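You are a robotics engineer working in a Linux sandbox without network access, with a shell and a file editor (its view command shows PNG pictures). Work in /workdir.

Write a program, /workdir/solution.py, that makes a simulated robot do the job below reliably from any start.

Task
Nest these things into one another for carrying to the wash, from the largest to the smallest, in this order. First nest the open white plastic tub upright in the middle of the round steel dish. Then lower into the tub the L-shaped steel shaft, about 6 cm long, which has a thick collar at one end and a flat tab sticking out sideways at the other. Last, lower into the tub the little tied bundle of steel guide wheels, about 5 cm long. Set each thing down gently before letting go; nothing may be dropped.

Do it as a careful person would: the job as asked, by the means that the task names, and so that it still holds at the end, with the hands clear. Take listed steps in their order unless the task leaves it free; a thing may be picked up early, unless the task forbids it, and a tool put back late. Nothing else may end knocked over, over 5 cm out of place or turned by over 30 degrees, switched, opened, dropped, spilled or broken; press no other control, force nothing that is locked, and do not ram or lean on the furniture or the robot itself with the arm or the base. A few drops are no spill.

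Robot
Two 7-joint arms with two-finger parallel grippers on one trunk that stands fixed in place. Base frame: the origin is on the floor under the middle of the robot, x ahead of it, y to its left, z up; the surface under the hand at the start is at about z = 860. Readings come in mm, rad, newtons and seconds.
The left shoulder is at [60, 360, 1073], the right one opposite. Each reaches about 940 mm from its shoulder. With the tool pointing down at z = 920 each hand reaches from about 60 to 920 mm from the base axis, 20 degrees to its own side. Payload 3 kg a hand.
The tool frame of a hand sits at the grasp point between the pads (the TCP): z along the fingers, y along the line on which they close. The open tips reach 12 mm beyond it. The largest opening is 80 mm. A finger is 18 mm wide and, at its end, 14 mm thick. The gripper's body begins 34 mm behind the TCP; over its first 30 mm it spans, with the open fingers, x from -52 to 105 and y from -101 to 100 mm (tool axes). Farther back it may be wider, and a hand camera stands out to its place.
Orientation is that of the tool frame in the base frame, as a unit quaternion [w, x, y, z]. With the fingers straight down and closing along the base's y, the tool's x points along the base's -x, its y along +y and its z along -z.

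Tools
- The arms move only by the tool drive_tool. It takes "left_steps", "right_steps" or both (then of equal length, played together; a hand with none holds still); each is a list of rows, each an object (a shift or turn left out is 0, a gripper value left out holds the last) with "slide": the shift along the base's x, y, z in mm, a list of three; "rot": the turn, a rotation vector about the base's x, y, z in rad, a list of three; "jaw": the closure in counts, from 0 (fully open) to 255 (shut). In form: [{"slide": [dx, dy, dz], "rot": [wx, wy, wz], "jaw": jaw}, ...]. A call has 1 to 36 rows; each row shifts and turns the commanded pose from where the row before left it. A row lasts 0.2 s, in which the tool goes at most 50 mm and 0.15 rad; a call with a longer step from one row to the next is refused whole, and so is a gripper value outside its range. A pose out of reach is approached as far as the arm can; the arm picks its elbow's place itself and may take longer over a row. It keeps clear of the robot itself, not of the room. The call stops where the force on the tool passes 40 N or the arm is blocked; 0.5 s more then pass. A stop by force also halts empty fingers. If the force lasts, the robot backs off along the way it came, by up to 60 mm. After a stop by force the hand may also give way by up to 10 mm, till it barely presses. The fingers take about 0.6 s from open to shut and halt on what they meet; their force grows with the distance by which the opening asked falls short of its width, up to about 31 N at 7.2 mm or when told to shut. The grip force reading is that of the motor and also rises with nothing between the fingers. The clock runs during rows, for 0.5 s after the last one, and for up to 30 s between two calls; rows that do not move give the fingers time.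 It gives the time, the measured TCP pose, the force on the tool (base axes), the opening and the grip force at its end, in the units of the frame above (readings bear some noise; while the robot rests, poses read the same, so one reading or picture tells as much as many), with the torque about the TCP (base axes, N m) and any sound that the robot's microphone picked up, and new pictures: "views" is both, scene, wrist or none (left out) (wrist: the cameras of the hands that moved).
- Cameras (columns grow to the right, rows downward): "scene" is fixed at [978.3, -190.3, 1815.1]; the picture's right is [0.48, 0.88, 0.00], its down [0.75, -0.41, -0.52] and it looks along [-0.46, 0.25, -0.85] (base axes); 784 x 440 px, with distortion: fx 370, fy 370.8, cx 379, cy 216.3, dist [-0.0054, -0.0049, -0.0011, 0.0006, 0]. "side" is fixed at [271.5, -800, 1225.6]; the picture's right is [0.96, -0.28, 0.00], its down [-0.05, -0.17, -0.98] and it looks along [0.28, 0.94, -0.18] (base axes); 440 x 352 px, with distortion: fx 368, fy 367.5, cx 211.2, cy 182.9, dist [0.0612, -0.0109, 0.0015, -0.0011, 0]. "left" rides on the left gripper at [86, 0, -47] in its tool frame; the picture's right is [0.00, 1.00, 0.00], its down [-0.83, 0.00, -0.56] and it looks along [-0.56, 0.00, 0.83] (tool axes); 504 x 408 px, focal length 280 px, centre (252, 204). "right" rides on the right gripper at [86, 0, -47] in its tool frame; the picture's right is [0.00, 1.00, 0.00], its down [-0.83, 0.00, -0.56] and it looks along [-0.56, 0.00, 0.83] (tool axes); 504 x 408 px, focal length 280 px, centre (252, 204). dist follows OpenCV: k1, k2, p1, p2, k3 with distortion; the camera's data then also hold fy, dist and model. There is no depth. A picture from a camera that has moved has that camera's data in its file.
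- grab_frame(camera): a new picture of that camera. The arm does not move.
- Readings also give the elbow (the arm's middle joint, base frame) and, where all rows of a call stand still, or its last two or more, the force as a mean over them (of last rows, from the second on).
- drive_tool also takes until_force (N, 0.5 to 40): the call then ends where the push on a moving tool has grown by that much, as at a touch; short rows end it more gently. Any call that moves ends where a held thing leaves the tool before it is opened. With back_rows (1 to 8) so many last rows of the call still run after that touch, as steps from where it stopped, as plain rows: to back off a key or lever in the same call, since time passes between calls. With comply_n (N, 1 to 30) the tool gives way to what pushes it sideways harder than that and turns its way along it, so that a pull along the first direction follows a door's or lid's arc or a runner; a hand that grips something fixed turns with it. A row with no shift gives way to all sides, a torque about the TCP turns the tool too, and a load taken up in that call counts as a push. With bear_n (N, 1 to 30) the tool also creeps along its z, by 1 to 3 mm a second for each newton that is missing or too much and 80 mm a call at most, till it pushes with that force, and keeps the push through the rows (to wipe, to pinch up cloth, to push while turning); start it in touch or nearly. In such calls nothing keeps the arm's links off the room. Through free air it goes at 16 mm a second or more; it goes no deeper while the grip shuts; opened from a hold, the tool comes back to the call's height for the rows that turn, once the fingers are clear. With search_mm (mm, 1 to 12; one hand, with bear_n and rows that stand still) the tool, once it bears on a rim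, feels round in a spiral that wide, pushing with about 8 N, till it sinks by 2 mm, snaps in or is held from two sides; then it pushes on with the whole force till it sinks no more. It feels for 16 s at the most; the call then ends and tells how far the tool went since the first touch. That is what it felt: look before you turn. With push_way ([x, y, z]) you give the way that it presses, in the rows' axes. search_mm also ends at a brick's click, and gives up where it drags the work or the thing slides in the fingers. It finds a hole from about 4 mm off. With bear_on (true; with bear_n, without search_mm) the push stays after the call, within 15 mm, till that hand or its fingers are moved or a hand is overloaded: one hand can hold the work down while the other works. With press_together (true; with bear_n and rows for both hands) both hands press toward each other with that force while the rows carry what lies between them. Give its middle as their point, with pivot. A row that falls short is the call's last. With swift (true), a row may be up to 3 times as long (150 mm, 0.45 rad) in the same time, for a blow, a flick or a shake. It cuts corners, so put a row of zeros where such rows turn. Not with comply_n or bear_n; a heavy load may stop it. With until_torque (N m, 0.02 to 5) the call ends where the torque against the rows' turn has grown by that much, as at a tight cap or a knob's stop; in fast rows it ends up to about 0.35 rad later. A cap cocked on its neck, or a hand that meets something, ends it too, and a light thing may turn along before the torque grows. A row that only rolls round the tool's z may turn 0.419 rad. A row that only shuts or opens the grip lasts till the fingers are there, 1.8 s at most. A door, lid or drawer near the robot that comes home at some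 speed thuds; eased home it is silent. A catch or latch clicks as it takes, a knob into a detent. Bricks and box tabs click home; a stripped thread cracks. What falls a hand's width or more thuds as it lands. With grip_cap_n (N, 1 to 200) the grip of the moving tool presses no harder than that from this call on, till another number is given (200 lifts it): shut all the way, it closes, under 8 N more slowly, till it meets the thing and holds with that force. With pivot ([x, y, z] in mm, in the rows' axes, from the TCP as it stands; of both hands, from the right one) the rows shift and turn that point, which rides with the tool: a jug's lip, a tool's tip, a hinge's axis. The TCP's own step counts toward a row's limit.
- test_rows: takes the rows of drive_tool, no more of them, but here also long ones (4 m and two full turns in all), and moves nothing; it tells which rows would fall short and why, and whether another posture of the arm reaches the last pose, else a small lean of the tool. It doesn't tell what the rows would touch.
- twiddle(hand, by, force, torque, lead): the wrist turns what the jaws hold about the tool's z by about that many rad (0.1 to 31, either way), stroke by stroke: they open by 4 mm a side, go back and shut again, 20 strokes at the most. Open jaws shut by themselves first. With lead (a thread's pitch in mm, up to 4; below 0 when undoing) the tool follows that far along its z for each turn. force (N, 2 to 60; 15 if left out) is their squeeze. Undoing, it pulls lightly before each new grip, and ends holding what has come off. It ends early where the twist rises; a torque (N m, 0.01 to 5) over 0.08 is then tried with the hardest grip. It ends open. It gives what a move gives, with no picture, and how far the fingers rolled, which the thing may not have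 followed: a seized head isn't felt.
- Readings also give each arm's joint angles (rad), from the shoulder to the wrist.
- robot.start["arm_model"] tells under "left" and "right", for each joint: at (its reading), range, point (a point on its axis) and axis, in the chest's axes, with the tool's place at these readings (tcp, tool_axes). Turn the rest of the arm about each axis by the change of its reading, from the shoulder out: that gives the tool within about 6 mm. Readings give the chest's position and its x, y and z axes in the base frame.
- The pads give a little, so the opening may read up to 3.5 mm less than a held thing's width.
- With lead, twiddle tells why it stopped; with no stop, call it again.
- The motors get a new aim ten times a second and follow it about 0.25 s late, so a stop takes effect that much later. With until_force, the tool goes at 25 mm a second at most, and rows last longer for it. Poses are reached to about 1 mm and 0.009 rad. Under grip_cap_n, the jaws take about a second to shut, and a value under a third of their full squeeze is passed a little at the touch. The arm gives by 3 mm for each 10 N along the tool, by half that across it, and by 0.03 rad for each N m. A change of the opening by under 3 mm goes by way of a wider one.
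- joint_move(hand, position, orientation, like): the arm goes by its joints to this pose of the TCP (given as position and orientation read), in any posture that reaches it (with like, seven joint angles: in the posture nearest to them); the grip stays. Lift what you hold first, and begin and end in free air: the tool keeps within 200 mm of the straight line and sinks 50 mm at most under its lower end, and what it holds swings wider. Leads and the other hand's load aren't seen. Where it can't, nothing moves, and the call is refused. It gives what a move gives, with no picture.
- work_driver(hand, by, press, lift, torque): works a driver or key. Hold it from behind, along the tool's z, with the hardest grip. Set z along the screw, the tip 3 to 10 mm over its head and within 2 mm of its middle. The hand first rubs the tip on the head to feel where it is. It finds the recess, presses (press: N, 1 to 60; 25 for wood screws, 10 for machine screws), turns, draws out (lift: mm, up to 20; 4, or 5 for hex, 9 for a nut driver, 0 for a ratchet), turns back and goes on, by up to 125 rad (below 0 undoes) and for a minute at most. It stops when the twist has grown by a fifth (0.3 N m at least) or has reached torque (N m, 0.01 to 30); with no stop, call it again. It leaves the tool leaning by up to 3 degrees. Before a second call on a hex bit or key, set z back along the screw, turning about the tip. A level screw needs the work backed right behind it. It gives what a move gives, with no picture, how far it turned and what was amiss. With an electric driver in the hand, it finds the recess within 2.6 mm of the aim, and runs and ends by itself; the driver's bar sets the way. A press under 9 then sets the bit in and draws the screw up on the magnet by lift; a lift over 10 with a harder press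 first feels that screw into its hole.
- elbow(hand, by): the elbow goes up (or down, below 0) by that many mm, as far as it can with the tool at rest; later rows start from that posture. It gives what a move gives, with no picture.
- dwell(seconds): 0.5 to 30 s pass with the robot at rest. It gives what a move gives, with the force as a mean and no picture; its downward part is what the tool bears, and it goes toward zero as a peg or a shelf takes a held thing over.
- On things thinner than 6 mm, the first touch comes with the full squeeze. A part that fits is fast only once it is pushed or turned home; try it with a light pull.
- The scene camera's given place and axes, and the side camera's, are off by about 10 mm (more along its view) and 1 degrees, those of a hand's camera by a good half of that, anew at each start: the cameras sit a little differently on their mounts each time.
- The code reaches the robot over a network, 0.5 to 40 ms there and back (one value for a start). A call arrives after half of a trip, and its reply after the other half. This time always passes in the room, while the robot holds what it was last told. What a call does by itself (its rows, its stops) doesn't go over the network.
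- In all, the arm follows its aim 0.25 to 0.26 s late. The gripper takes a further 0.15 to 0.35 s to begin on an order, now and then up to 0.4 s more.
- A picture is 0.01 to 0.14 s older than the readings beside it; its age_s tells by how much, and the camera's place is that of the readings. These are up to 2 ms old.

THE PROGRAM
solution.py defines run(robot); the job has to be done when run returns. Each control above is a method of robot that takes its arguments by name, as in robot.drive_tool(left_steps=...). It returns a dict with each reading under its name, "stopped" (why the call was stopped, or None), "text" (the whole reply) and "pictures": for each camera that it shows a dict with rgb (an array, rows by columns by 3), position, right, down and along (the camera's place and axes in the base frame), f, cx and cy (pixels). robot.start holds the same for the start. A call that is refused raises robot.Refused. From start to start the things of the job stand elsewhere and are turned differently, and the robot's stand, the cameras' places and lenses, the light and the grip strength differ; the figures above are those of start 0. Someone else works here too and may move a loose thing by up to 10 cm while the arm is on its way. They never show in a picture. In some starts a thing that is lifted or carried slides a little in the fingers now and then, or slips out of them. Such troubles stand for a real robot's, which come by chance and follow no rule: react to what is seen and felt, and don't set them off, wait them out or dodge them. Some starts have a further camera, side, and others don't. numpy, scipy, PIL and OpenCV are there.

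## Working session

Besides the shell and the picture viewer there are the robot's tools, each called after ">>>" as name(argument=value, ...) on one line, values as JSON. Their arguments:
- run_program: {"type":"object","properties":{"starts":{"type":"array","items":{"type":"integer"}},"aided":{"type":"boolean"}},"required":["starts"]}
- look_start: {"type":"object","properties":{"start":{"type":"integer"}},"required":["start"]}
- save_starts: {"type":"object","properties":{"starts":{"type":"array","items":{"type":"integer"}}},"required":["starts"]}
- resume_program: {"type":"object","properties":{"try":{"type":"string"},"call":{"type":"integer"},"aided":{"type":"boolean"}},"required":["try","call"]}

Start 0 reads:
time_s: 0.0
left_position: [623.2, 235.0, 1208.8]
left_orientation: [0.0, 0.0, 1.0, 0.0]
left_force: [-0.3, -0.1, -0.3]
left_torque: [0.0, 0.01, 0.0]
left_opening: 79.9
left_gripper_force: 0.1
left_joint angles: [0.134, 0.047, 0.086, 1.656, -0.003, 1.438, 0.22]
left_elbow: [153.4, 341.3, 1385.8]
right_position: [530.7, -215.5, 1161.3]
right_orientation: [0.0, 0.0, 1.0, 0.0]
right_force: [0.3, -0.7, 0.3]
right_torque: [0.0, 0.0, 0.01]
right_opening: 79.8
right_gripper_force: 0.1
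right_joint angles: [0.157, -0.218, 0.129, 2.077, 0.03, 1.281, 0.276]
right_elbow: [69.2, -347.0, 1400.2]
chest position: [-0.1, -0.1, 1072.9]
chest axes: [[1.0, -0.0002, 0.0], [0.0002, 1.0, 0.0], [0.0, 0.0, 1.0]]
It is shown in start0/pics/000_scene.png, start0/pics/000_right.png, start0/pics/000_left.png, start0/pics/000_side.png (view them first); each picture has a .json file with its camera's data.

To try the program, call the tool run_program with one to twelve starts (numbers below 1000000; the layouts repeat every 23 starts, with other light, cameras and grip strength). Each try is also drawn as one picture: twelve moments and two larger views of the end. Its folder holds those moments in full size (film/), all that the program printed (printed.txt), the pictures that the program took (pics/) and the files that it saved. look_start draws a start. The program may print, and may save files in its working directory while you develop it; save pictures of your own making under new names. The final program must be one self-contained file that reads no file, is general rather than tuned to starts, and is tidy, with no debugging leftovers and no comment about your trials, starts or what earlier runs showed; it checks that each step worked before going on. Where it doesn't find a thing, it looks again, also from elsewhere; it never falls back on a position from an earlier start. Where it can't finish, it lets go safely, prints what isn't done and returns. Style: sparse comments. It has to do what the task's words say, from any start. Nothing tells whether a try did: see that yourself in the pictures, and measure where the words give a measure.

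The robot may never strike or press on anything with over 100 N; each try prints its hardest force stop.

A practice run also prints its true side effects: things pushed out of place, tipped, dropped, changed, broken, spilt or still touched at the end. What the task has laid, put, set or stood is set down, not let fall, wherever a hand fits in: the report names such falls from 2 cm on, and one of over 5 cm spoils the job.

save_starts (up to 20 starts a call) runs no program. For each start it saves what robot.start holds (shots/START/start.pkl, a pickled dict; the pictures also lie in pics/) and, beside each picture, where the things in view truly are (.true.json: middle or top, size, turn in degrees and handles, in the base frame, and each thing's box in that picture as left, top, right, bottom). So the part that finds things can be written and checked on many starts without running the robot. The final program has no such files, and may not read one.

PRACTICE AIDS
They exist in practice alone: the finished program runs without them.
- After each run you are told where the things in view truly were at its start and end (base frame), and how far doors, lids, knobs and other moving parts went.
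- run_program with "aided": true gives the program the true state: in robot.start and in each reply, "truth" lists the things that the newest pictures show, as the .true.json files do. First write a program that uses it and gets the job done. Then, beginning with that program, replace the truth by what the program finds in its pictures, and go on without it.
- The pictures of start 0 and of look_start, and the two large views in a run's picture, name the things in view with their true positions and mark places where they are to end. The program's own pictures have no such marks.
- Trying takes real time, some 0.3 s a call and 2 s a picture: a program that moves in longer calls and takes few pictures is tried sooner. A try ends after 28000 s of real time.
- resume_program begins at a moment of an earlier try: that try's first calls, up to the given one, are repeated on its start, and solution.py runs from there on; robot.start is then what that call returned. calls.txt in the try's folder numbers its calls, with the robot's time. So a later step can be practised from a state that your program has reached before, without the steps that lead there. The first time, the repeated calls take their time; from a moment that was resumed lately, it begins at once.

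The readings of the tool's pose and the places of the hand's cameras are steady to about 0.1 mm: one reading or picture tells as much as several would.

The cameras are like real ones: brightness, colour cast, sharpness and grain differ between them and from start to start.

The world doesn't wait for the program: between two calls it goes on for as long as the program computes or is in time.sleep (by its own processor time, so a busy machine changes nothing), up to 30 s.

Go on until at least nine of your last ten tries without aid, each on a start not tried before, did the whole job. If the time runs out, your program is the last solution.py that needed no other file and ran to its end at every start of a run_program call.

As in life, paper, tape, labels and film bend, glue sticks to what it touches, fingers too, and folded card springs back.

```bash
cd /workdir; ls -laR . | head -50; cat start0/pics/*.json; nproc; free -g; python3 -c "import cv2, numpy, scipy; print(cv2.__version__, numpy.__version__, scipy.__version__)"; pip list 2>/dev/null
```

```text
.:
total 16
drwxr-xr-x  4 agent agent 4096 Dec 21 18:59 .
drwxr-xr-x 22 root  root  4096 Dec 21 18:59 ..
drwxr-xr-x  2 agent agent 4096 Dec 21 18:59 pics
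drwxr-xr-x  3 agent agent 4096 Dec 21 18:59 start0

./pics:
total 8
drwxr-xr-x 2 agent agent 4096 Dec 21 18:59 .
drwxr-xr-x 4 agent agent 4096 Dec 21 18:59 ..

./start0:
total 12
drwxr-xr-x 3 agent agent 4096 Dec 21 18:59 .
drwxr-xr-x 4 agent agent 4096 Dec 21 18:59 ..
drwxr-xr-x 2 agent agent 4096 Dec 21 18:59 pics

./start0/pics:
total 1424
drwxr-xr-x 2 agent agent   4096 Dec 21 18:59 .
drwxr-xr-x 3 agent agent   4096 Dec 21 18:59 ..
-rw-r--r-- 1 agent agent    190 Jan  1  1970 000_left.json
-rw-r--r-- 1 agent agent 326289 Jan  1  1970 000_left.png
-rw-r--r-- 1 agent agent    194 Jan  1  1970 000_right.json
-rw-r--r-- 1 agent agent 301250 Jan  1  1970 000_right.png
-rw-r--r-- 1 agent agent    273 Jan  1  1970 000_scene.json
-rw-r--r-- 1 agent agent 565180 Jan  1  1970 000_scene.png
-rw-r--r-- 1 agent agent    274 Jan  1  1970 000_side.json
-rw-r--r-- 1 agent agent 237328 Jan  1  1970 000_side.png
{"position": [537.5, 236.0, 1256.3], "right": [0.0003, 1.0, 0.001], "down": [0.826, -0.0008, 0.5637], "along": [0.5637, 0.0007, -0.826], "f": 279.9, "cx": 252.0, "cy": 204.0, "age_s": 0.028}{"position": [445.3, -215.2, 1210.0], "right": [0.0006, 1.0, 0.0006], "down": [0.8261, -0.0008, 0.5635], "along": [0.5635, 0.0002, -0.8261], "f": 279.9, "cx": 252.0, "cy": 204.0, "age_s": 0.027}{"position": [978.3, -190.3, 1815.1], "right": [0.4821, 0.8761, 0.0], "down": [0.748, -0.4116, -0.5206], "along": [-0.4561, 0.251, -0.8538], "f": 370.0, "cx": 379.0, "cy": 216.3, "fy": 370.8, "dist": [-0.0054, -0.0049, -0.0011, 0.0006, 0], "model": "radial", "age_s": 0.12}{"position": [271.5, -800.0, 1225.6], "right": [0.9598, -0.2808, 0.0], "down": [-0.0506, -0.1728, -0.9837], "along": [0.2762, 0.9441, -0.18], "f": 368.0, "cx": 211.2, "cy": 182.9, "fy": 367.5, "dist": [0.0612, -0.0109, 0.0015, -0.0011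, 0], "model": "radial", "age_s": 0.121}2
               total        used        free      shared  buff/cache   available
Mem:               3           0           3           0           0           3
Swap:              0           0           0
4.12.0 2.3.5 1.16.1
```

View /workdir/start0/pics/000_scene.png

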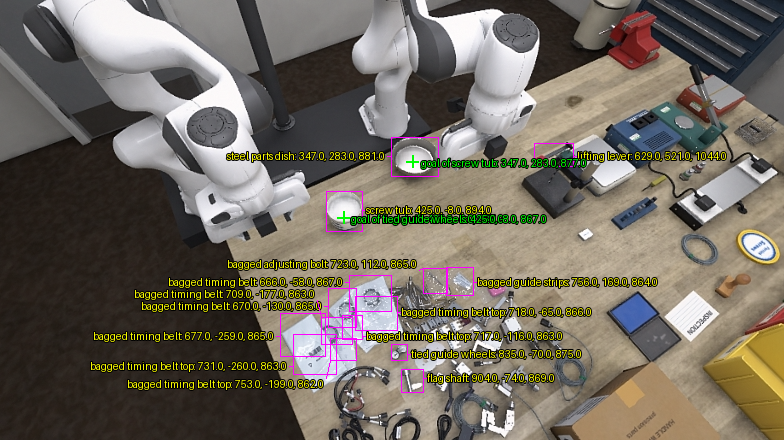

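View /workdir/start0/pics/000_right.png

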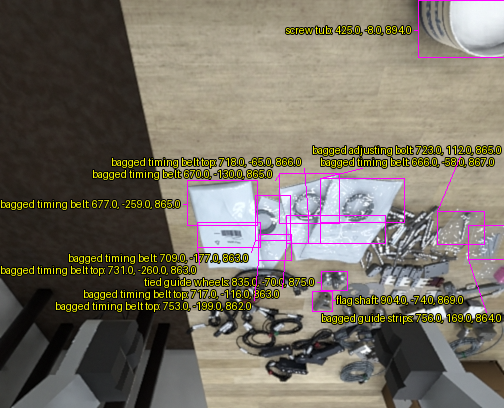

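View /workdir/start0/pics/000_left.png

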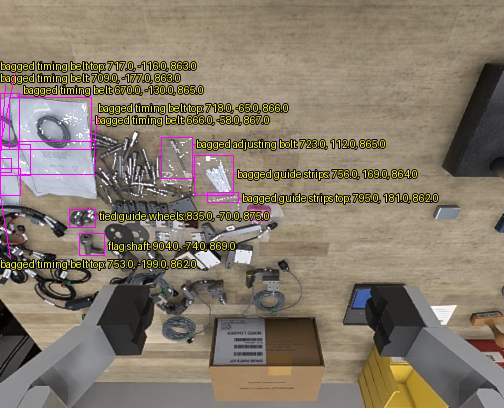

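View /workdir/start0/pics/000_side.png

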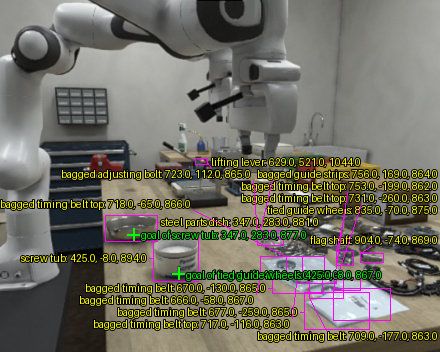

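>>> save_starts(starts=[0,1,2,3,4,5,6,7,8,9,10,11,12,13,14,15,16,17,18,19])

```text
shots/0: start.pkl, pics/000_scene.true.json, pics/000_right.true.json, pics/000_left.true.json, pics/000_side.true.json
shots/1: start.pkl, pics/000_scene.true.json, pics/000_right.true.json, pics/000_left.true.json, pics/000_side.true.json
shots/2: start.pkl, pics/000_scene.true.json, pics/000_right.true.json, pics/000_left.true.json, pics/000_side.true.json
shots/3: start.pkl, pics/000_scene.true.json, pics/000_right.true.json, pics/000_left.true.json, pics/000_side.true.json
shots/4: start.pkl, pics/000_scene.true.json, pics/000_right.true.json, pics/000_left.true.json, pics/000_side.true.json
shots/5: start.pkl, pics/000_scene.true.json, pics/000_right.true.json, pics/000_left.true.json, pics/000_side.true.json
shots/6: start.pkl, pics/000_scene.true.json, pics/000_right.true.json, pics/000_left.true.json, pics/000_side.true.json
shots/7: start.pkl, pics/000_scene.true.json, pics/000_right.true.json, pics/000_left.true.json, pics/000_side.true.json
shots/8: start.pkl, pics/000_scene.true.json, pics/000_right.true.json, pics/000_left.true.json, pics/000_side.true.json
shots/9: start.pkl, pics/000_scene.true.json, pics/000_right.true.json, pics/000_left.true.json, pics/000_side.true.json
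shots/10: start.pkl, pics/000_scene.true.json, pics/000_right.true.json, pics/000_left.true.json, pics/000_side.true.json
shots/11: start.pkl, pics/000_scene.true.json, pics/000_right.true.json, pics/000_left.true.json, pics/000_side.true.json
shots/12: start.pkl, pics/000_scene.true.json, pics/000_right.true.json, pics/000_left.true.json, pics/000_side.true.json
shots/13: start.pkl, pics/000_scene.true.json, pics/000_right.true.json, pics/000_left.true.json, pics/000_side.true.json
shots/14: start.pkl, pics/000_scene.true.json, pics/000_right.true.json, pics/000_left.true.json, pics/000_side.true.json
shots/15: start.pkl, pics/000_scene.true.json, pics/000_right.true.json, pics/000_left.true.json, pics/000_side.true.json
shots/16: start.pkl, pics/000_scene.true.json, pics/000_right.true.json, pics/000_left.true.json, pics/000_side.true.json
shots/17: start.pkl, pics/000_scene.true.json, pics/000_right.true.json, pics/000_left.true.json, pics/000_side.true.json
shots/18: start.pkl, pics/000_scene.true.json, pics/000_right.true.json, pics/000_left.true.json, pics/000_side.true.json
shots/19: start.pkl, pics/000_scene.true.json, pics/000_right.true.json, pics/000_left.true.json, pics/000_side.true.json
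```

```bash
cd /workdir; ls shots/0 shots/0/pics; cat shots/0/pics/000_scene.true.json; echo; python3 -c "
import pickle
d=pickle.load(open('shots/0/start.pkl','rb'))
for k,v in d.items():
    if k=='pictures':
        for c,p in v.items(): print(c,{a:(b if a!='rgb' else b.shape) for a,b in p.items()})
    else: print(k,':',v)
"
```

```text
shots/0:
pics
start.pkl

shots/0/pics:
000_left.json
000_left.png
000_left.true.json
000_right.json
000_right.png
000_right.true.json
000_scene.json
000_scene.png
000_scene.true.json
000_side.json
000_side.png
000_side.true.json
{"time_s": 0.0, "things": [{"name": "screw tub", "centre": [425.0, -8.0, 894.0], "size": [102.0, 102.0, 67.0], "yaw": 23.0, "tilt": 0, "foot_top_z": [860.0, 927.0], "box": [326, 191, 362, 231]}, {"name": "steel parts dish", "centre": [347.0, 283.0, 881.0], "size": [150.0, 146.0, 42.0], "yaw": -86.0, "tilt": 0, "foot_top_z": [860.0, 902.0], "box": [391, 137, 438, 176]}, {"name": "flag shaft", "centre": [904.0, -74.0, 869.0], "size": [51.0, 38.0, 21.0], "yaw": -9.0, "tilt": 7, "foot_top_z": [855.0, 883.0], "box": [401, 369, 423, 392]}, {"name": "tied guide wheels", "centre": [835.0, -70.0, 875.0], "size": [45.0, 25.0, 29.0], "yaw": 97.0, "tilt": 0, "foot_top_z": [860.0, 889.0], "box": [391, 344, 407, 360]}, {"name": "lifting lever", "centre": [629.0, 521.0, 1044.0], "handles": [[629.0, 488.0, 1044.0]], "moves": "turns", "axis": [1.0, 0.0, 0.0], "pivot": [629.0, 540.0, 1044.0], "now": 0.0, "shut_open": [0.0, 30.0], "box": [534, 143, 573, 166]}, {"name": "bagged timing belt", "centre": [677.0, -259.0, 865.0], "size": [70.0, 94.0, 9.0], "yaw": 6.0, "tilt": 0, "foot_top_z": [860.0, 869.0], "box": [280, 313, 325, 356]}, {"name": "bagged timing belt", "centre": [670.0, -130.0, 865.0], "size": [64.0, 87.0, 10.0], "yaw":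 16.0, "tilt": 0, "foot_top_z": [860.0, 870.0], "box": [328, 288, 356, 327]}, {"name": "bagged timing belt", "centre": [709.0, -177.0, 863.0], "size": [66.0, 84.0, 7.0], "yaw": -22.0, "tilt": 0, "foot_top_z": [860.0, 867.0], "box": [321, 317, 352, 344]}, {"name": "bagged timing belt top", "centre": [731.0, -260.0, 863.0], "moves": "turns", "axis": [0.09, -1.0, 0.0], "pivot": [706.0, -208.0, 863.0], "now": 0.0, "shut_open": [0.0, 70.0], "box": [293, 334, 336, 374]}, {"name": "bagged timing belt", "centre": [666.0, -58.0, 867.0], "size": [76.0, 104.0, 14.0], "yaw": -11.0, "tilt": 0, "foot_top_z": [860.0, 874.0], "box": [349, 275, 391, 311]}, {"name": "bagged timing belt top", "centre": [717.0, -116.0, 863.0], "moves": "turns", "axis": [0.26, -0.96, 0.0], "pivot": [687.0, -80.0, 862.0], "now": 0.0, "shut_open": [0.0, 70.0], "box": [342, 315, 362, 339]}, {"name": "bagged timing belt top", "centre": [753.0, -199.0, 862.0], "moves": "turns", "axis": [-0.37, -0.93, 0.0], "pivot": [751.0, -151.0, 861.0], "now": 0.0, "shut_open": [0.0, 70.0], "box": [330, 338, 356, 360]}, {"name": "bagged guide strips", "centre": [756.0, 169.0, 864.0], "size": [72.0, 51.0, 7.0], "yaw": 14.0, "tilt": 0, "foot_top_z": [860.0, 867.0], "box": [446, 267, 473, 295]}, {"name": "bagged adjusting bolt", "centre": [723.0, 112.0, 865.0], "size": [66.0, 49.0, 10.0], "yaw": -7.0, "tilt": 0, "foot_top_z": [860.0, 870.0], "box": [423, 268, 447, 293]}, {"name": "bagged timing belt top", "centre": [718.0, -65.0, 866.0], "moves": "turns", "axis": [-0.11, -0.99, 0.0], "pivot": [704.0, -13.0, 865.0], "now": 0.0, "shut_open": [0.0, 70.0], "box": [355, 296, 397, 330]}, {"name": "bagged guide strips top", "centre": [795.0, 181.0, 862.0], "moves": "turns", "axis": [0.17, -0.99, 0.0], "pivot": [785.0, 203.0, 861.0], "now":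 0.0, "shut_open": [0.0, 70.0]}]}
stopped : None
text : time_s: 0.0
left_position: [623.2, 235.0, 1208.8]
left_orientation: [0.0, 0.0, 1.0, 0.0]
left_force: [-0.3, -0.1, -0.3]
left_torque: [0.0, 0.01, 0.0]
left_opening: 79.9
left_gripper_force: 0.1
left_joint angles: [0.134, 0.047, 0.086, 1.656, -0.003, 1.438, 0.22]
left_elbow: [153.4, 341.3, 1385.8]
right_position: [530.7, -215.5, 1161.3]
right_orientation: [0.0, 0.0, 1.0, 0.0]
right_force: [0.3, -0.7, 0.3]
right_torque: [0.0, 0.0, 0.01]
right_opening: 79.8
right_gripper_force: 0.1
right_joint angles: [0.157, -0.218, 0.129, 2.077, 0.03, 1.281, 0.276]
right_elbow: [69.2, -347.0, 1400.2]
chest position: [-0.1, -0.1, 1072.9]
chest axes: [[1.0, -0.0002, 0.0], [0.0002, 1.0, 0.0], [0.0, 0.0, 1.0]]
time_s : 0.0
left_position : [623.2, 235.0, 1208.8]
left_orientation : [0.0, 0.0, 1.0, 0.0]
left_force : [-0.3, -0.1, -0.3]
left_torque : [0.0, 0.01, 0.0]
left_opening : 79.9
left_gripper_force : 0.1
left_joint angles : [0.134, 0.047, 0.086, 1.656, -0.003, 1.438, 0.22]
left_elbow : [153.4, 341.3, 1385.8]
right_position : [530.7, -215.5, 1161.3]
right_orientation : [0.0, 0.0, 1.0, 0.0]
right_force : [0.3, -0.7, 0.3]
right_torque : [0.0, 0.0, 0.01]
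right_opening : 79.8
right_gripper_force : 0.1
right_joint angles : [0.157, -0.218, 0.129, 2.077, 0.03, 1.281, 0.276]
right_elbow : [69.2, -347.0, 1400.2]
chest position : [-0.1, -0.1, 1072.9]
chest axes : [[1.0, -0.0002, 0.0], [0.0002, 1.0, 0.0], [0.0, 0.0, 1.0]]
scene {'position': array([ 978.3, -190.3, 1815.1]), 'right': array([0.4821, 0.8761, 0.    ]), 'down': array([ 0.748 , -0.4116, -0.5206]), 'along': array([-0.4561,  0.251 , -0.8538]), 'f': 370.0, 'cx': 379.0, 'cy': 216.3, 'fy': 370.8, 'dist': array([-0.0054, -0.0049, -0.0011,  0.0006,  0.    ]), 'model': 'radial', 'age_s': 0.12, 'rgb': (440, 784, 3)}
right {'position': array([ 445.3, -215.2, 1210. ]), 'right': array([6.e-04, 1.e+00, 6.e-04]), 'down': array([ 8.261e-01, -8.000e-04,  5.635e-01]), 'along': array([ 5.635e-01,  2.000e-04, -8.261e-01]), 'f': 279.9, 'cx': 252.0, 'cy': 204.0, 'age_s': 0.027, 'rgb': (408, 504, 3)}
left {'position': array([ 537.5,  236. , 1256.3]), 'right': array([3.e-04, 1.e+00, 1.e-03]), 'down': array([ 8.260e-01, -8.000e-04,  5.637e-01]), 'along': array([ 5.637e-01,  7.000e-04, -8.260e-01]), 'f': 279.9, 'cx': 252.0, 'cy': 204.0, 'age_s': 0.028, 'rgb': (408, 504, 3)}
side {'position': array([ 271.5, -800. , 1225.6]), 'right': array([ 0.9598, -0.2808,  0.    ]), 'down': array([-0.0506, -0.1728, -0.9837]), 'along': array([ 0.2762,  0.9441, -0.18  ]), 'f': 368.0, 'cx': 211.2, 'cy': 182.9, 'fy': 367.5, 'dist': array([ 0.0612, -0.0109,  0.0015, -0.0011,  0.    ]), 'model': 'radial', 'age_s': 0.121, 'rgb': (352, 440, 3)}
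arm_model : {'left': {'at': [0.13474, 0.04695, 0.0857, 1.65684, -0.00401, 1.43798, 0.22061], 'range': [[-2.86234, 2.86234], [-1.72788, 1.72788], [-2.86234, 2.86234], [0.10472, 3.03687], [-2.86234, 2.86234], [-0.57596, 3.12414], [-3.64774, 2.07694]], 'point': [[60.0, 360.0, 0.0], [60.0, 360.0, 0.0], [74.7, 358.0, 315.7], [155.1, 340.0, 311.8], [537.2, 254.5, 342.7], [537.2, 254.5, 342.7], [623.1, 235.3, 235.7]], 'axis': [[0.0, 0.0, -1.0], [0.1342, 0.9909, 0.0], [-0.0465, 0.0063, -0.9989], [0.2185, 0.9758, -0.004], [-0.9671, 0.2171, 0.1324], [0.2191, 0.9757, 0.0], [-0.0001, 0.0, 1.0]], 'slides': [False, False, False, False, False, False, False], 'tcp': [623.1, 235.3, 135.7], 'tool_axes': [[-1.0, 0.0002, -0.0001], [0.0002, 1.0, 0.0], [0.0001, 0.0, -1.0]]}, 'right': {'at': [0.15673, -0.21782, 0.1295, 2.07694, 0.02915, 1.28072, 0.27506], 'range': [[-2.86234, 2.86234], [-1.72788, 1.72788], [-2.86234, 2.86234], [0.10472, 3.03687], [-2.86234, 2.86234], [-0.57596, 3.12414], [-3.64774, 2.07694]], 'point': [[60.0, -360.0, 0.0], [60.0, -360.0, 0.0], [-7.4, -370.7, 308.5], [69.8, -347.7, 326.2], [446.0, -239.1, 295.4], [446.0, -239.1, 295.4], [530.7, -215.2, 188.4]], 'axis': [[0.0, 0.0, 1.0], [-0.1562, 0.9877, 0.0], [-0.2134, -0.0337, 0.9764], [-0.2794, 0.9598, -0.0279], [0.9222, 0.2602, -0.286], [-0.2715, 0.9624, 0.0], [0.0, 0.0, -1.0]], 'slides': [False, False, False, False, False, False, False], 'tcp': [530.7, -215.2, 88.4], 'tool_axes': [[-1.0, 0.0001, 0.0], [0.0001, 1.0, 0.0], [0.0, 0.0, -1.0]]}}
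```

>>> save_starts(starts=[20,21,22])

```text
shots/20: start.pkl, pics/000_scene.true.json, pics/000_right.true.json, pics/000_left.true.json, pics/000_side.true.json
shots/21: start.pkl, pics/000_scene.true.json, pics/000_right.true.json, pics/000_left.true.json, pics/000_side.true.json
shots/22: start.pkl, pics/000_scene.true.json, pics/000_right.true.json, pics/000_left.true.json, pics/000_side.true.json
```

```bash
cd /workdir; cat > summ.py <<'E'
import json,pickle,glob,sys
for s in range(23):
    d=pickle.load(open(f'shots/{s}/start.pkl','rb'))
    th={}
    for f in glob.glob(f'shots/{s}/pics/*.true.json'):
        for t in json.load(open(f))['things']:
            th.setdefault(t['name'],t)
    print(s,list(d['pictures']),d['left_position'],d['right_position'],d['pictures']['scene']['position'], d['chest position'])
    for n in ['screw tub','steel parts dish','flag shaft','tied guide wheels']:
        t=th.get(n)
        print('    ',n,t and (t['centre'],t['size'],t['yaw'],t['tilt'],t['foot_top_z']))
    print('    ',[n for n in th if not n.startswith('bagged')][0:])
E
python3 summ.py
```

```text
0 ['scene', 'right', 'left', 'side'] [623.2, 235.0, 1208.8] [530.7, -215.5, 1161.3] [ 978.3 -190.3 1815.1] [-0.1, -0.1, 1072.9]
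     screw tub ([425.0, -8.0, 894.0], [102.0, 102.0, 67.0], 23.0, 0, [860.0, 927.0])
     steel parts dish ([347.0, 283.0, 881.0], [150.0, 146.0, 42.0], -86.0, 0, [860.0, 902.0])
     flag shaft ([904.0, -74.0, 869.0], [51.0, 38.0, 21.0], -9.0, 7, [855.0, 883.0])
     tied guide wheels ([835.0, -70.0, 875.0], [45.0, 25.0, 29.0], 97.0, 0, [860.0, 889.0])
     ['screw tub', 'steel parts dish', 'flag shaft', 'tied guide wheels', 'lifting lever']
1 ['scene', 'right', 'left', 'side'] [510.3, 205.4, 1242.3] [594.9, -237.3, 1219.4] [1156.3  168.7 1718. ] [-0.1, 0.0, 1073.0]
     screw tub ([395.0, -57.0, 894.0], [102.0, 102.0, 67.0], 85.0, 0, [860.0, 927.0])
     steel parts dish ([521.0, 312.0, 881.0], [150.0, 146.0, 42.0], 101.0, 0, [860.0, 902.0])
     flag shaft ([904.0, -74.0, 869.0], [51.0, 38.0, 21.0], -9.0, 7, [855.0, 883.0])
     tied guide wheels ([835.0, -70.0, 875.0], [45.0, 25.0, 29.0], 97.0, 0, [860.0, 889.0])
     ['screw tub', 'steel parts dish', 'flag shaft', 'tied guide wheels', 'lifting lever']
2 ['scene', 'right', 'left', 'side'] [581.4, 61.6, 1206.0] [549.0, -427.6, 1226.3] [1128.8 -410.2 1637.6] [0.1, 0.2, 1073.0]
     screw tub ([379.0, -155.0, 894.0], [102.0, 102.0, 67.0], 173.0, 0, [860.0, 927.0])
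     steel parts dish ([479.0, 142.0, 881.0], [150.0, 146.0, 42.0], -50.0, 0, [860.0, 902.0])
     flag shaft ([904.0, -174.0, 869.0], [51.0, 38.0, 21.0], -9.0, 7, [855.0, 883.0])
     tied guide wheels ([835.0, -170.0, 875.0], [45.0, 25.0, 29.0], 97.0, 0, [860.0, 889.0])
     ['screw tub', 'steel parts dish', 'flag shaft', 'tied guide wheels', 'long adjusting screw', 'short adjusting bolt', 'round spring post', 'hex spring post', 'socket screw']
3 ['scene', 'right', 'left', 'side'] [640.4, 212.0, 1236.4] [490.1, -177.4, 1155.1] [1169.8 -170.2 1694.8] [-0.0, 0.0, 1073.1]
     screw tub ([458.0, -45.0, 894.0], [102.0, 102.0, 67.0], 91.0, 0, [860.0, 927.0])
     steel parts dish ([412.0, 289.0, 881.0], [150.0, 146.0, 42.0], -85.0, 0, [860.0, 902.0])
     flag shaft ([904.0, -124.0, 869.0], [51.0, 38.0, 21.0], -9.0, 7, [855.0, 883.0])
     tied guide wheels ([835.0, -120.0, 875.0], [45.0, 25.0, 29.0], 97.0, 0, [860.0, 889.0])
     ['screw tub', 'steel parts dish', 'flag shaft', 'tied guide wheels', 'lifting lever', 'hex spring post', 'short adjusting bolt', 'socket screw']
4 ['scene', 'right', 'left', 'side'] [599.2, 131.6, 1182.7] [574.0, -368.1, 1161.7] [1176.8 -429.5 1474.6] [-0.1, -0.0, 1072.9]
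     screw tub ([357.0, -113.0, 894.0], [102.0, 102.0, 67.0], 112.0, 0, [860.0, 927.0])
     steel parts dish ([399.0, 113.0, 881.0], [150.0, 146.0, 42.0], 169.0, 0, [860.0, 902.0])
     flag shaft ([854.0, -124.0, 869.0], [51.0, 38.0, 21.0], -9.0, 7, [855.0, 883.0])
     tied guide wheels ([785.0, -120.0, 875.0], [45.0, 25.0, 29.0], 97.0, 0, [860.0, 889.0])
     ['screw tub', 'steel parts dish', 'flag shaft', 'tied guide wheels', 'socket screw', 'long adjusting screw', 'round spring post']
5 ['scene', 'right', 'left', 'side'] [475.3, 253.4, 1183.8] [569.8, -202.8, 1241.4] [ 533.6 -745.6 1551.9] [0.1, 0.1, 1072.9]
     screw tub ([458.0, 21.0, 894.0], [102.0, 102.0, 67.0], -30.0, 0, [860.0, 927.0])
     steel parts dish ([347.0, 201.0, 881.0], [150.0, 146.0, 42.0], 105.0, 0, [860.0, 902.0])
     flag shaft ([904.0, -124.0, 869.0], [51.0, 38.0, 21.0], -9.0, 7, [855.0, 883.0])
     tied guide wheels ([835.0, -120.0, 875.0], [45.0, 25.0, 29.0], 97.0, 0, [860.0, 889.0])
     ['screw tub', 'steel parts dish', 'flag shaft', 'tied guide wheels', 'lifting lever', 'gauge spindle', 'gauge zero key', 'hex spring post']
6 ['scene', 'right', 'left', 'side'] [526.4, 214.2, 1247.4] [616.7, -224.7, 1148.9] [ 332.5  774.3 1564.5] [0.1, 0.0, 1073.2]
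     screw tub ([352.0, -1.0, 894.0], [102.0, 102.0, 67.0], 149.0, 0, [860.0, 927.0])
     steel parts dish ([296.0, 203.0, 881.0], [150.0, 146.0, 42.0], 93.0, 0, [860.0, 902.0])
     flag shaft ([854.0, -74.0, 869.0], [51.0, 38.0, 21.0], -9.0, 7, [855.0, 883.0])
     tied guide wheels ([785.0, -70.0, 875.0], [45.0, 25.0, 29.0], 97.0, 0, [860.0, 889.0])
     ['screw tub', 'steel parts dish', 'flag shaft', 'tied guide wheels', 'red harness wire']
7 ['scene', 'right', 'left', 'side'] [635.9, 178.4, 1180.7] [477.9, -194.1, 1221.5] [ 922.5 -408.1 1749.2] [0.0, -0.1, 1073.2]
     screw tub ([401.0, -64.0, 894.0], [102.0, 102.0, 67.0], 18.0, 0, [860.0, 927.0])
     steel parts dish ([442.0, 221.0, 881.0], [150.0, 146.0, 42.0], -15.0, 0, [860.0, 902.0])
     flag shaft ([904.0, -124.0, 869.0], [51.0, 38.0, 21.0], -9.0, 7, [855.0, 883.0])
     tied guide wheels ([835.0, -120.0, 875.0], [45.0, 25.0, 29.0], 97.0, 0, [860.0, 889.0])
     ['screw tub', 'steel parts dish', 'flag shaft', 'tied guide wheels', 'lifting lever', 'socket screw', 'round spring post', 'long adjusting screw']
8 ['scene', 'right', 'left', 'side'] [517.0, 137.9, 1140.2] [544.4, -386.2, 1213.2] [1250.7  -82.4 1618.5] [-0.1, -0.0, 1073.2]
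     screw tub ([359.0, -156.0, 894.0], [102.0, 102.0, 67.0], 89.0, 0, [860.0, 927.0])
     steel parts dish ([527.0, 252.0, 881.0], [150.0, 146.0, 42.0], 110.0, 0, [860.0, 902.0])
     flag shaft ([904.0, -174.0, 869.0], [51.0, 38.0, 21.0], -9.0, 7, [855.0, 883.0])
     tied guide wheels ([835.0, -170.0, 875.0], [45.0, 25.0, 29.0], 97.0, 0, [860.0, 889.0])
     ['screw tub', 'steel parts dish', 'flag shaft', 'tied guide wheels', 'lifting lever', 'long adjusting screw', 'short adjusting bolt', 'round spring post', 'socket screw', 'gauge spindle']
9 ['scene', 'right', 'left', 'side'] [535.6, 88.9, 1156.7] [447.9, -292.8, 1238.1] [1180.7  202.7 1552.3] [-0.2, 0.0, 1072.9]
     screw tub ([465.0, -112.0, 894.0], [102.0, 102.0, 67.0], -22.0, 0, [860.0, 927.0])
     steel parts dish ([359.0, 114.0, 881.0], [150.0, 146.0, 42.0], -111.0, 0, [860.0, 902.0])
     flag shaft ([854.0, -124.0, 869.0], [51.0, 38.0, 21.0], -9.0, 7, [855.0, 883.0])
     tied guide wheels ([785.0, -120.0, 875.0], [45.0, 25.0, 29.0], 97.0, 0, [860.0, 889.0])
     ['screw tub', 'steel parts dish', 'flag shaft', 'tied guide wheels', 'long adjusting screw', 'short adjusting bolt', 'round spring post', 'socket screw', 'hex spring post']
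10 ['scene', 'right', 'left', 'side'] [674.8, 155.2, 1148.1] [597.0, -274.2, 1228.9] [ 998.5 -369.1 1793.4] [0.0, -0.0, 1072.8]
     screw tub ([511.0, -64.0, 894.0], [102.0, 102.0, 67.0], -68.0, 0, [860.0, 927.0])
     steel parts dish ([428.0, 220.0, 881.0], [150.0, 146.0, 42.0], -71.0, 0, [860.0, 902.0])
     flag shaft ([954.0, -174.0, 869.0], [51.0, 38.0, 21.0], -9.0, 7, [855.0, 883.0])
     tied guide wheels ([885.0, -170.0, 875.0], [45.0, 25.0, 29.0], 97.0, 0, [860.0, 889.0])
     ['screw tub', 'steel parts dish', 'flag shaft', 'tied guide wheels', 'lifting lever', 'socket screw', 'round spring post']
11 ['scene', 'right', 'left', 'side'] [612.5, 165.7, 1161.9] [609.3, -284.9, 1203.2] [ 890.9 -366.5 1798.1] [-0.0, 0.2, 1073.0]
     screw tub ([333.0, -66.0, 894.0], [102.0, 102.0, 67.0], -152.0, 0, [860.0, 927.0])
     steel parts dish ([438.0, 234.0, 881.0], [150.0, 146.0, 42.0], -58.0, 0, [860.0, 902.0])
     flag shaft ([854.0, -174.0, 869.0], [51.0, 38.0, 21.0], -9.0, 7, [855.0, 883.0])
     tied guide wheels ([785.0, -170.0, 875.0], [45.0, 25.0, 29.0], 97.0, 0, [860.0, 889.0])
     ['screw tub', 'steel parts dish', 'flag shaft', 'tied guide wheels', 'lifting lever', 'socket screw']
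12 ['scene', 'right', 'left', 'side'] [579.4, 232.4, 1218.4] [517.7, -274.9, 1154.1] [1285.9 -235.6 1491.8] [-0.1, 0.3, 1072.9]
     screw tub ([357.0, -67.0, 894.0], [102.0, 102.0, 67.0], -90.0, 0, [860.0, 927.0])
     steel parts dish ([437.0, 89.0, 881.0], [150.0, 146.0, 42.0], -78.0, 0, [860.0, 902.0])
     flag shaft ([904.0, -124.0, 869.0], [51.0, 38.0, 21.0], -9.0, 7, [855.0, 883.0])
     tied guide wheels ([835.0, -120.0, 875.0], [45.0, 25.0, 29.0], 97.0, 0, [860.0, 889.0])
     ['screw tub', 'steel parts dish', 'flag shaft', 'tied guide wheels', 'lifting lever', 'gauge spindle']
13 ['scene', 'right', 'left', 'side'] [463.0, 261.2, 1147.9] [538.9, -160.8, 1185.2] [ 223.2 -689.7 1520.6] [-0.2, -0.2, 1073.0]
     screw tub ([436.0, 114.0, 894.0], [102.0, 102.0, 67.0], 149.0, 0, [860.0, 927.0])
     steel parts dish ([299.0, 301.0, 881.0], [150.0, 146.0, 42.0], -53.0, 0, [860.0, 902.0])
     flag shaft ([854.0, -124.0, 869.0], [51.0, 38.0, 21.0], -9.0, 7, [855.0, 883.0])
     tied guide wheels ([785.0, -120.0, 875.0], [45.0, 25.0, 29.0], 97.0, 0, [860.0, 889.0])
     ['screw tub', 'steel parts dish', 'flag shaft', 'tied guide wheels', 'lifting lever', 'gauge spindle', 'hex spring post', 'socket screw', 'short adjusting bolt', 'long adjusting screw']
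14 ['scene', 'right', 'left', 'side'] [631.3, 159.2, 1237.6] [514.2, -322.4, 1162.1] [1553.8 -316.9 1655.6] [-0.2, 0.1, 1073.0]
     screw tub ([462.0, -146.0, 894.0], [102.0, 102.0, 67.0], 142.0, 0, [860.0, 927.0])
     steel parts dish ([469.0, 79.0, 881.0], [150.0, 146.0, 42.0], 93.0, 0, [860.0, 902.0])
     flag shaft ([854.0, -174.0, 869.0], [51.0, 38.0, 21.0], -9.0, 7, [855.0, 883.0])
     tied guide wheels ([785.0, -170.0, 875.0], [45.0, 25.0, 29.0], 97.0, 0, [860.0, 889.0])
     ['screw tub', 'steel parts dish', 'flag shaft', 'tied guide wheels', 'lifting lever']
15 ['scene', 'right', 'left', 'side'] [545.4, 179.7, 1218.9] [545.6, -239.1, 1240.9] [1245.7  701.9 1890.3] [0.1, 0.2, 1073.1]
     screw tub ([383.0, -84.0, 894.0], [102.0, 102.0, 67.0], 18.0, 0, [860.0, 927.0])
     steel parts dish ([368.0, 253.0, 881.0], [150.0, 146.0, 42.0], -18.0, 0, [860.0, 902.0])
     flag shaft ([904.0, -124.0, 869.0], [51.0, 38.0, 21.0], -9.0, 7, [855.0, 883.0])
     tied guide wheels ([835.0, -120.0, 875.0], [45.0, 25.0, 29.0], 97.0, 0, [860.0, 889.0])
     ['screw tub', 'steel parts dish', 'flag shaft', 'tied guide wheels', 'lifting lever', 'long adjusting screw', 'gauge spindle']
16 ['scene', 'right', 'left', 'side'] [596.4, 174.1, 1233.9] [629.5, -300.3, 1172.3] [1472.6   35.8 1814.2] [0.1, -0.1, 1073.1]
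     screw tub ([356.0, -34.0, 894.0], [102.0, 102.0, 67.0], -170.0, 0, [860.0, 927.0])
     steel parts dish ([354.0, 161.0, 881.0], [150.0, 146.0, 42.0], 102.0, 0, [860.0, 902.0])
     flag shaft ([854.0, -74.0, 869.0], [51.0, 38.0, 21.0], -9.0, 7, [855.0, 883.0])
     tied guide wheels ([785.0, -70.0, 875.0], [45.0, 25.0, 29.0], 97.0, 0, [860.0, 889.0])
     ['screw tub', 'steel parts dish', 'flag shaft', 'tied guide wheels', 'small harness plug', 'braided harness', 'red harness wire']
17 ['scene', 'right', 'left', 'side'] [506.8, 177.9, 1198.6] [451.5, -246.1, 1202.0] [1182.7  214.2 1667.7] [-0.1, -0.0, 1072.9]
     screw tub ([325.0, -115.0, 894.0], [102.0, 102.0, 67.0], -113.0, 0, [860.0, 927.0])
     steel parts dish ([322.0, 244.0, 881.0], [150.0, 146.0, 42.0], -59.0, 0, [860.0, 902.0])
     flag shaft ([854.0, -174.0, 869.0], [51.0, 38.0, 21.0], -9.0, 7, [855.0, 883.0])
     tied guide wheels ([785.0, -170.0, 875.0], [45.0, 25.0, 29.0], 97.0, 0, [860.0, 889.0])
     ['screw tub', 'steel parts dish', 'flag shaft', 'tied guide wheels', 'lifting lever', 'gauge spindle', 'hex spring post', 'short adjusting bolt']
18 ['scene', 'right', 'left', 'side'] [557.9, 226.2, 1166.8] [594.3, -158.1, 1242.6] [1160.6  187.3 1722.3] [-0.2, -0.2, 1072.8]
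     screw tub ([456.0, 20.0, 894.0], [102.0, 102.0, 67.0], -157.0, 0, [860.0, 927.0])
     steel parts dish ([387.0, 389.0, 881.0], [150.0, 146.0, 42.0], 140.0, 0, [860.0, 902.0])
     flag shaft ([854.0, -74.0, 869.0], [51.0, 38.0, 21.0], -9.0, 7, [855.0, 883.0])
     tied guide wheels ([758.0, -89.0, 875.0], [45.0, 25.0, 29.0], 96.0, 4, [860.0, 891.0])
     ['screw tub', 'steel parts dish', 'flag shaft', 'tied guide wheels', 'lifting lever', 'socket screw', 'long adjusting screw', 'round spring post', 'hex spring post']
19 ['scene', 'right', 'left', 'side'] [615.8, 205.4, 1205.3] [602.0, -354.3, 1233.7] [1203.7 -239.3 1710.1] [-0.1, 0.0, 1073.0]
     screw tub ([553.0, -76.0, 894.0], [102.0, 102.0, 67.0], -93.0, 0, [860.0, 927.0])
     steel parts dish ([466.0, 191.0, 881.0], [150.0, 146.0, 42.0], 85.0, 0, [860.0, 902.0])
     flag shaft ([954.0, -124.0, 869.0], [51.0, 38.0, 21.0], -9.0, 7, [855.0, 883.0])
     tied guide wheels ([885.0, -120.0, 875.0], [45.0, 25.0, 29.0], 97.0, 0, [860.0, 889.0])
     ['screw tub', 'steel parts dish', 'flag shaft', 'tied guide wheels', 'lifting lever', 'gauge spindle', 'socket screw', 'long adjusting screw', 'round spring post']
20 ['scene', 'right', 'left', 'side'] [525.6, 195.8, 1174.5] [490.9, -264.4, 1234.3] [1149.  -111.6 1701.7] [-0.0, 0.2, 1072.9]
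     screw tub ([424.0, -53.0, 894.0], [102.0, 102.0, 67.0], -30.0, 0, [860.0, 927.0])
     steel parts dish ([442.0, 182.0, 881.0], [150.0, 146.0, 42.0], 92.0, 0, [860.0, 902.0])
     flag shaft ([904.0, -124.0, 869.0], [51.0, 38.0, 21.0], -9.0, 7, [855.0, 883.0])
     tied guide wheels ([835.0, -120.0, 875.0], [45.0, 25.0, 29.0], 97.0, 0, [860.0, 889.0])
     ['screw tub', 'steel parts dish', 'flag shaft', 'tied guide wheels', 'lifting lever', 'gauge spindle', 'gauge zero key', 'long adjusting screw', 'round spring post', 'short adjusting bolt']
21 ['scene', 'right', 'left', 'side'] [511.2, 153.7, 1152.6] [550.8, -343.2, 1228.1] [1606.4 -137.1 1665. ] [0.0, -0.1, 1073.0]
     screw tub ([411.0, -65.0, 894.0], [102.0, 102.0, 67.0], -127.0, 0, [860.0, 927.0])
     steel parts dish ([445.0, 131.0, 881.0], [150.0, 146.0, 42.0], -64.0, 0, [860.0, 902.0])
     flag shaft ([904.0, -124.0, 869.0], [51.0, 38.0, 21.0], -9.0, 7, [855.0, 883.0])
     tied guide wheels ([835.0, -120.0, 875.0], [45.0, 25.0, 29.0], 97.0, 0, [860.0, 889.0])
     ['screw tub', 'steel parts dish', 'flag shaft', 'tied guide wheels', 'lifting lever', 'long adjusting screw', 'short adjusting bolt', 'round spring post', 'socket screw']
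22 ['scene', 'right', 'left', 'side'] [472.1, 227.0, 1234.6] [563.9, -209.7, 1175.1] [ 869.7  768.7 1575.4] [-0.1, -0.0, 1073.2]
     screw tub ([507.0, 131.0, 894.0], [102.0, 102.0, 67.0], -18.0, 0, [860.0, 927.0])
     steel parts dish ([325.0, 222.0, 881.0], [150.0, 146.0, 42.0], 178.0, 0, [860.0, 902.0])
     flag shaft ([904.0, -174.0, 869.0], [51.0, 38.0, 21.0], -9.0, 7, [855.0, 883.0])
     tied guide wheels ([835.0, -170.0, 875.0], [45.0, 25.0, 29.0], 97.0, 0, [860.0, 889.0])
     ['screw tub', 'steel parts dish', 'flag shaft', 'tied guide wheels', 'lifting lever', 'hex spring post', 'socket screw', 'short adjusting bolt', 'long adjusting screw']
```

```bash
cd /workdir; mkdir -p v; python3 -c "
import cv2,numpy as np
for k in range(4):
    ims=[cv2.imread(f'shots/{s}/pics/000_scene.png') for s in range(k*6,min(23,k*6+6))]
    while len(ims)<6: ims.append(ims[0]*0)
    cv2.imwrite(f'v/m{k}.png',np.vstack([np.hstack(ims[i:i+2]) for i in (0,2,4)]))
"
```

```text
(no output)
```

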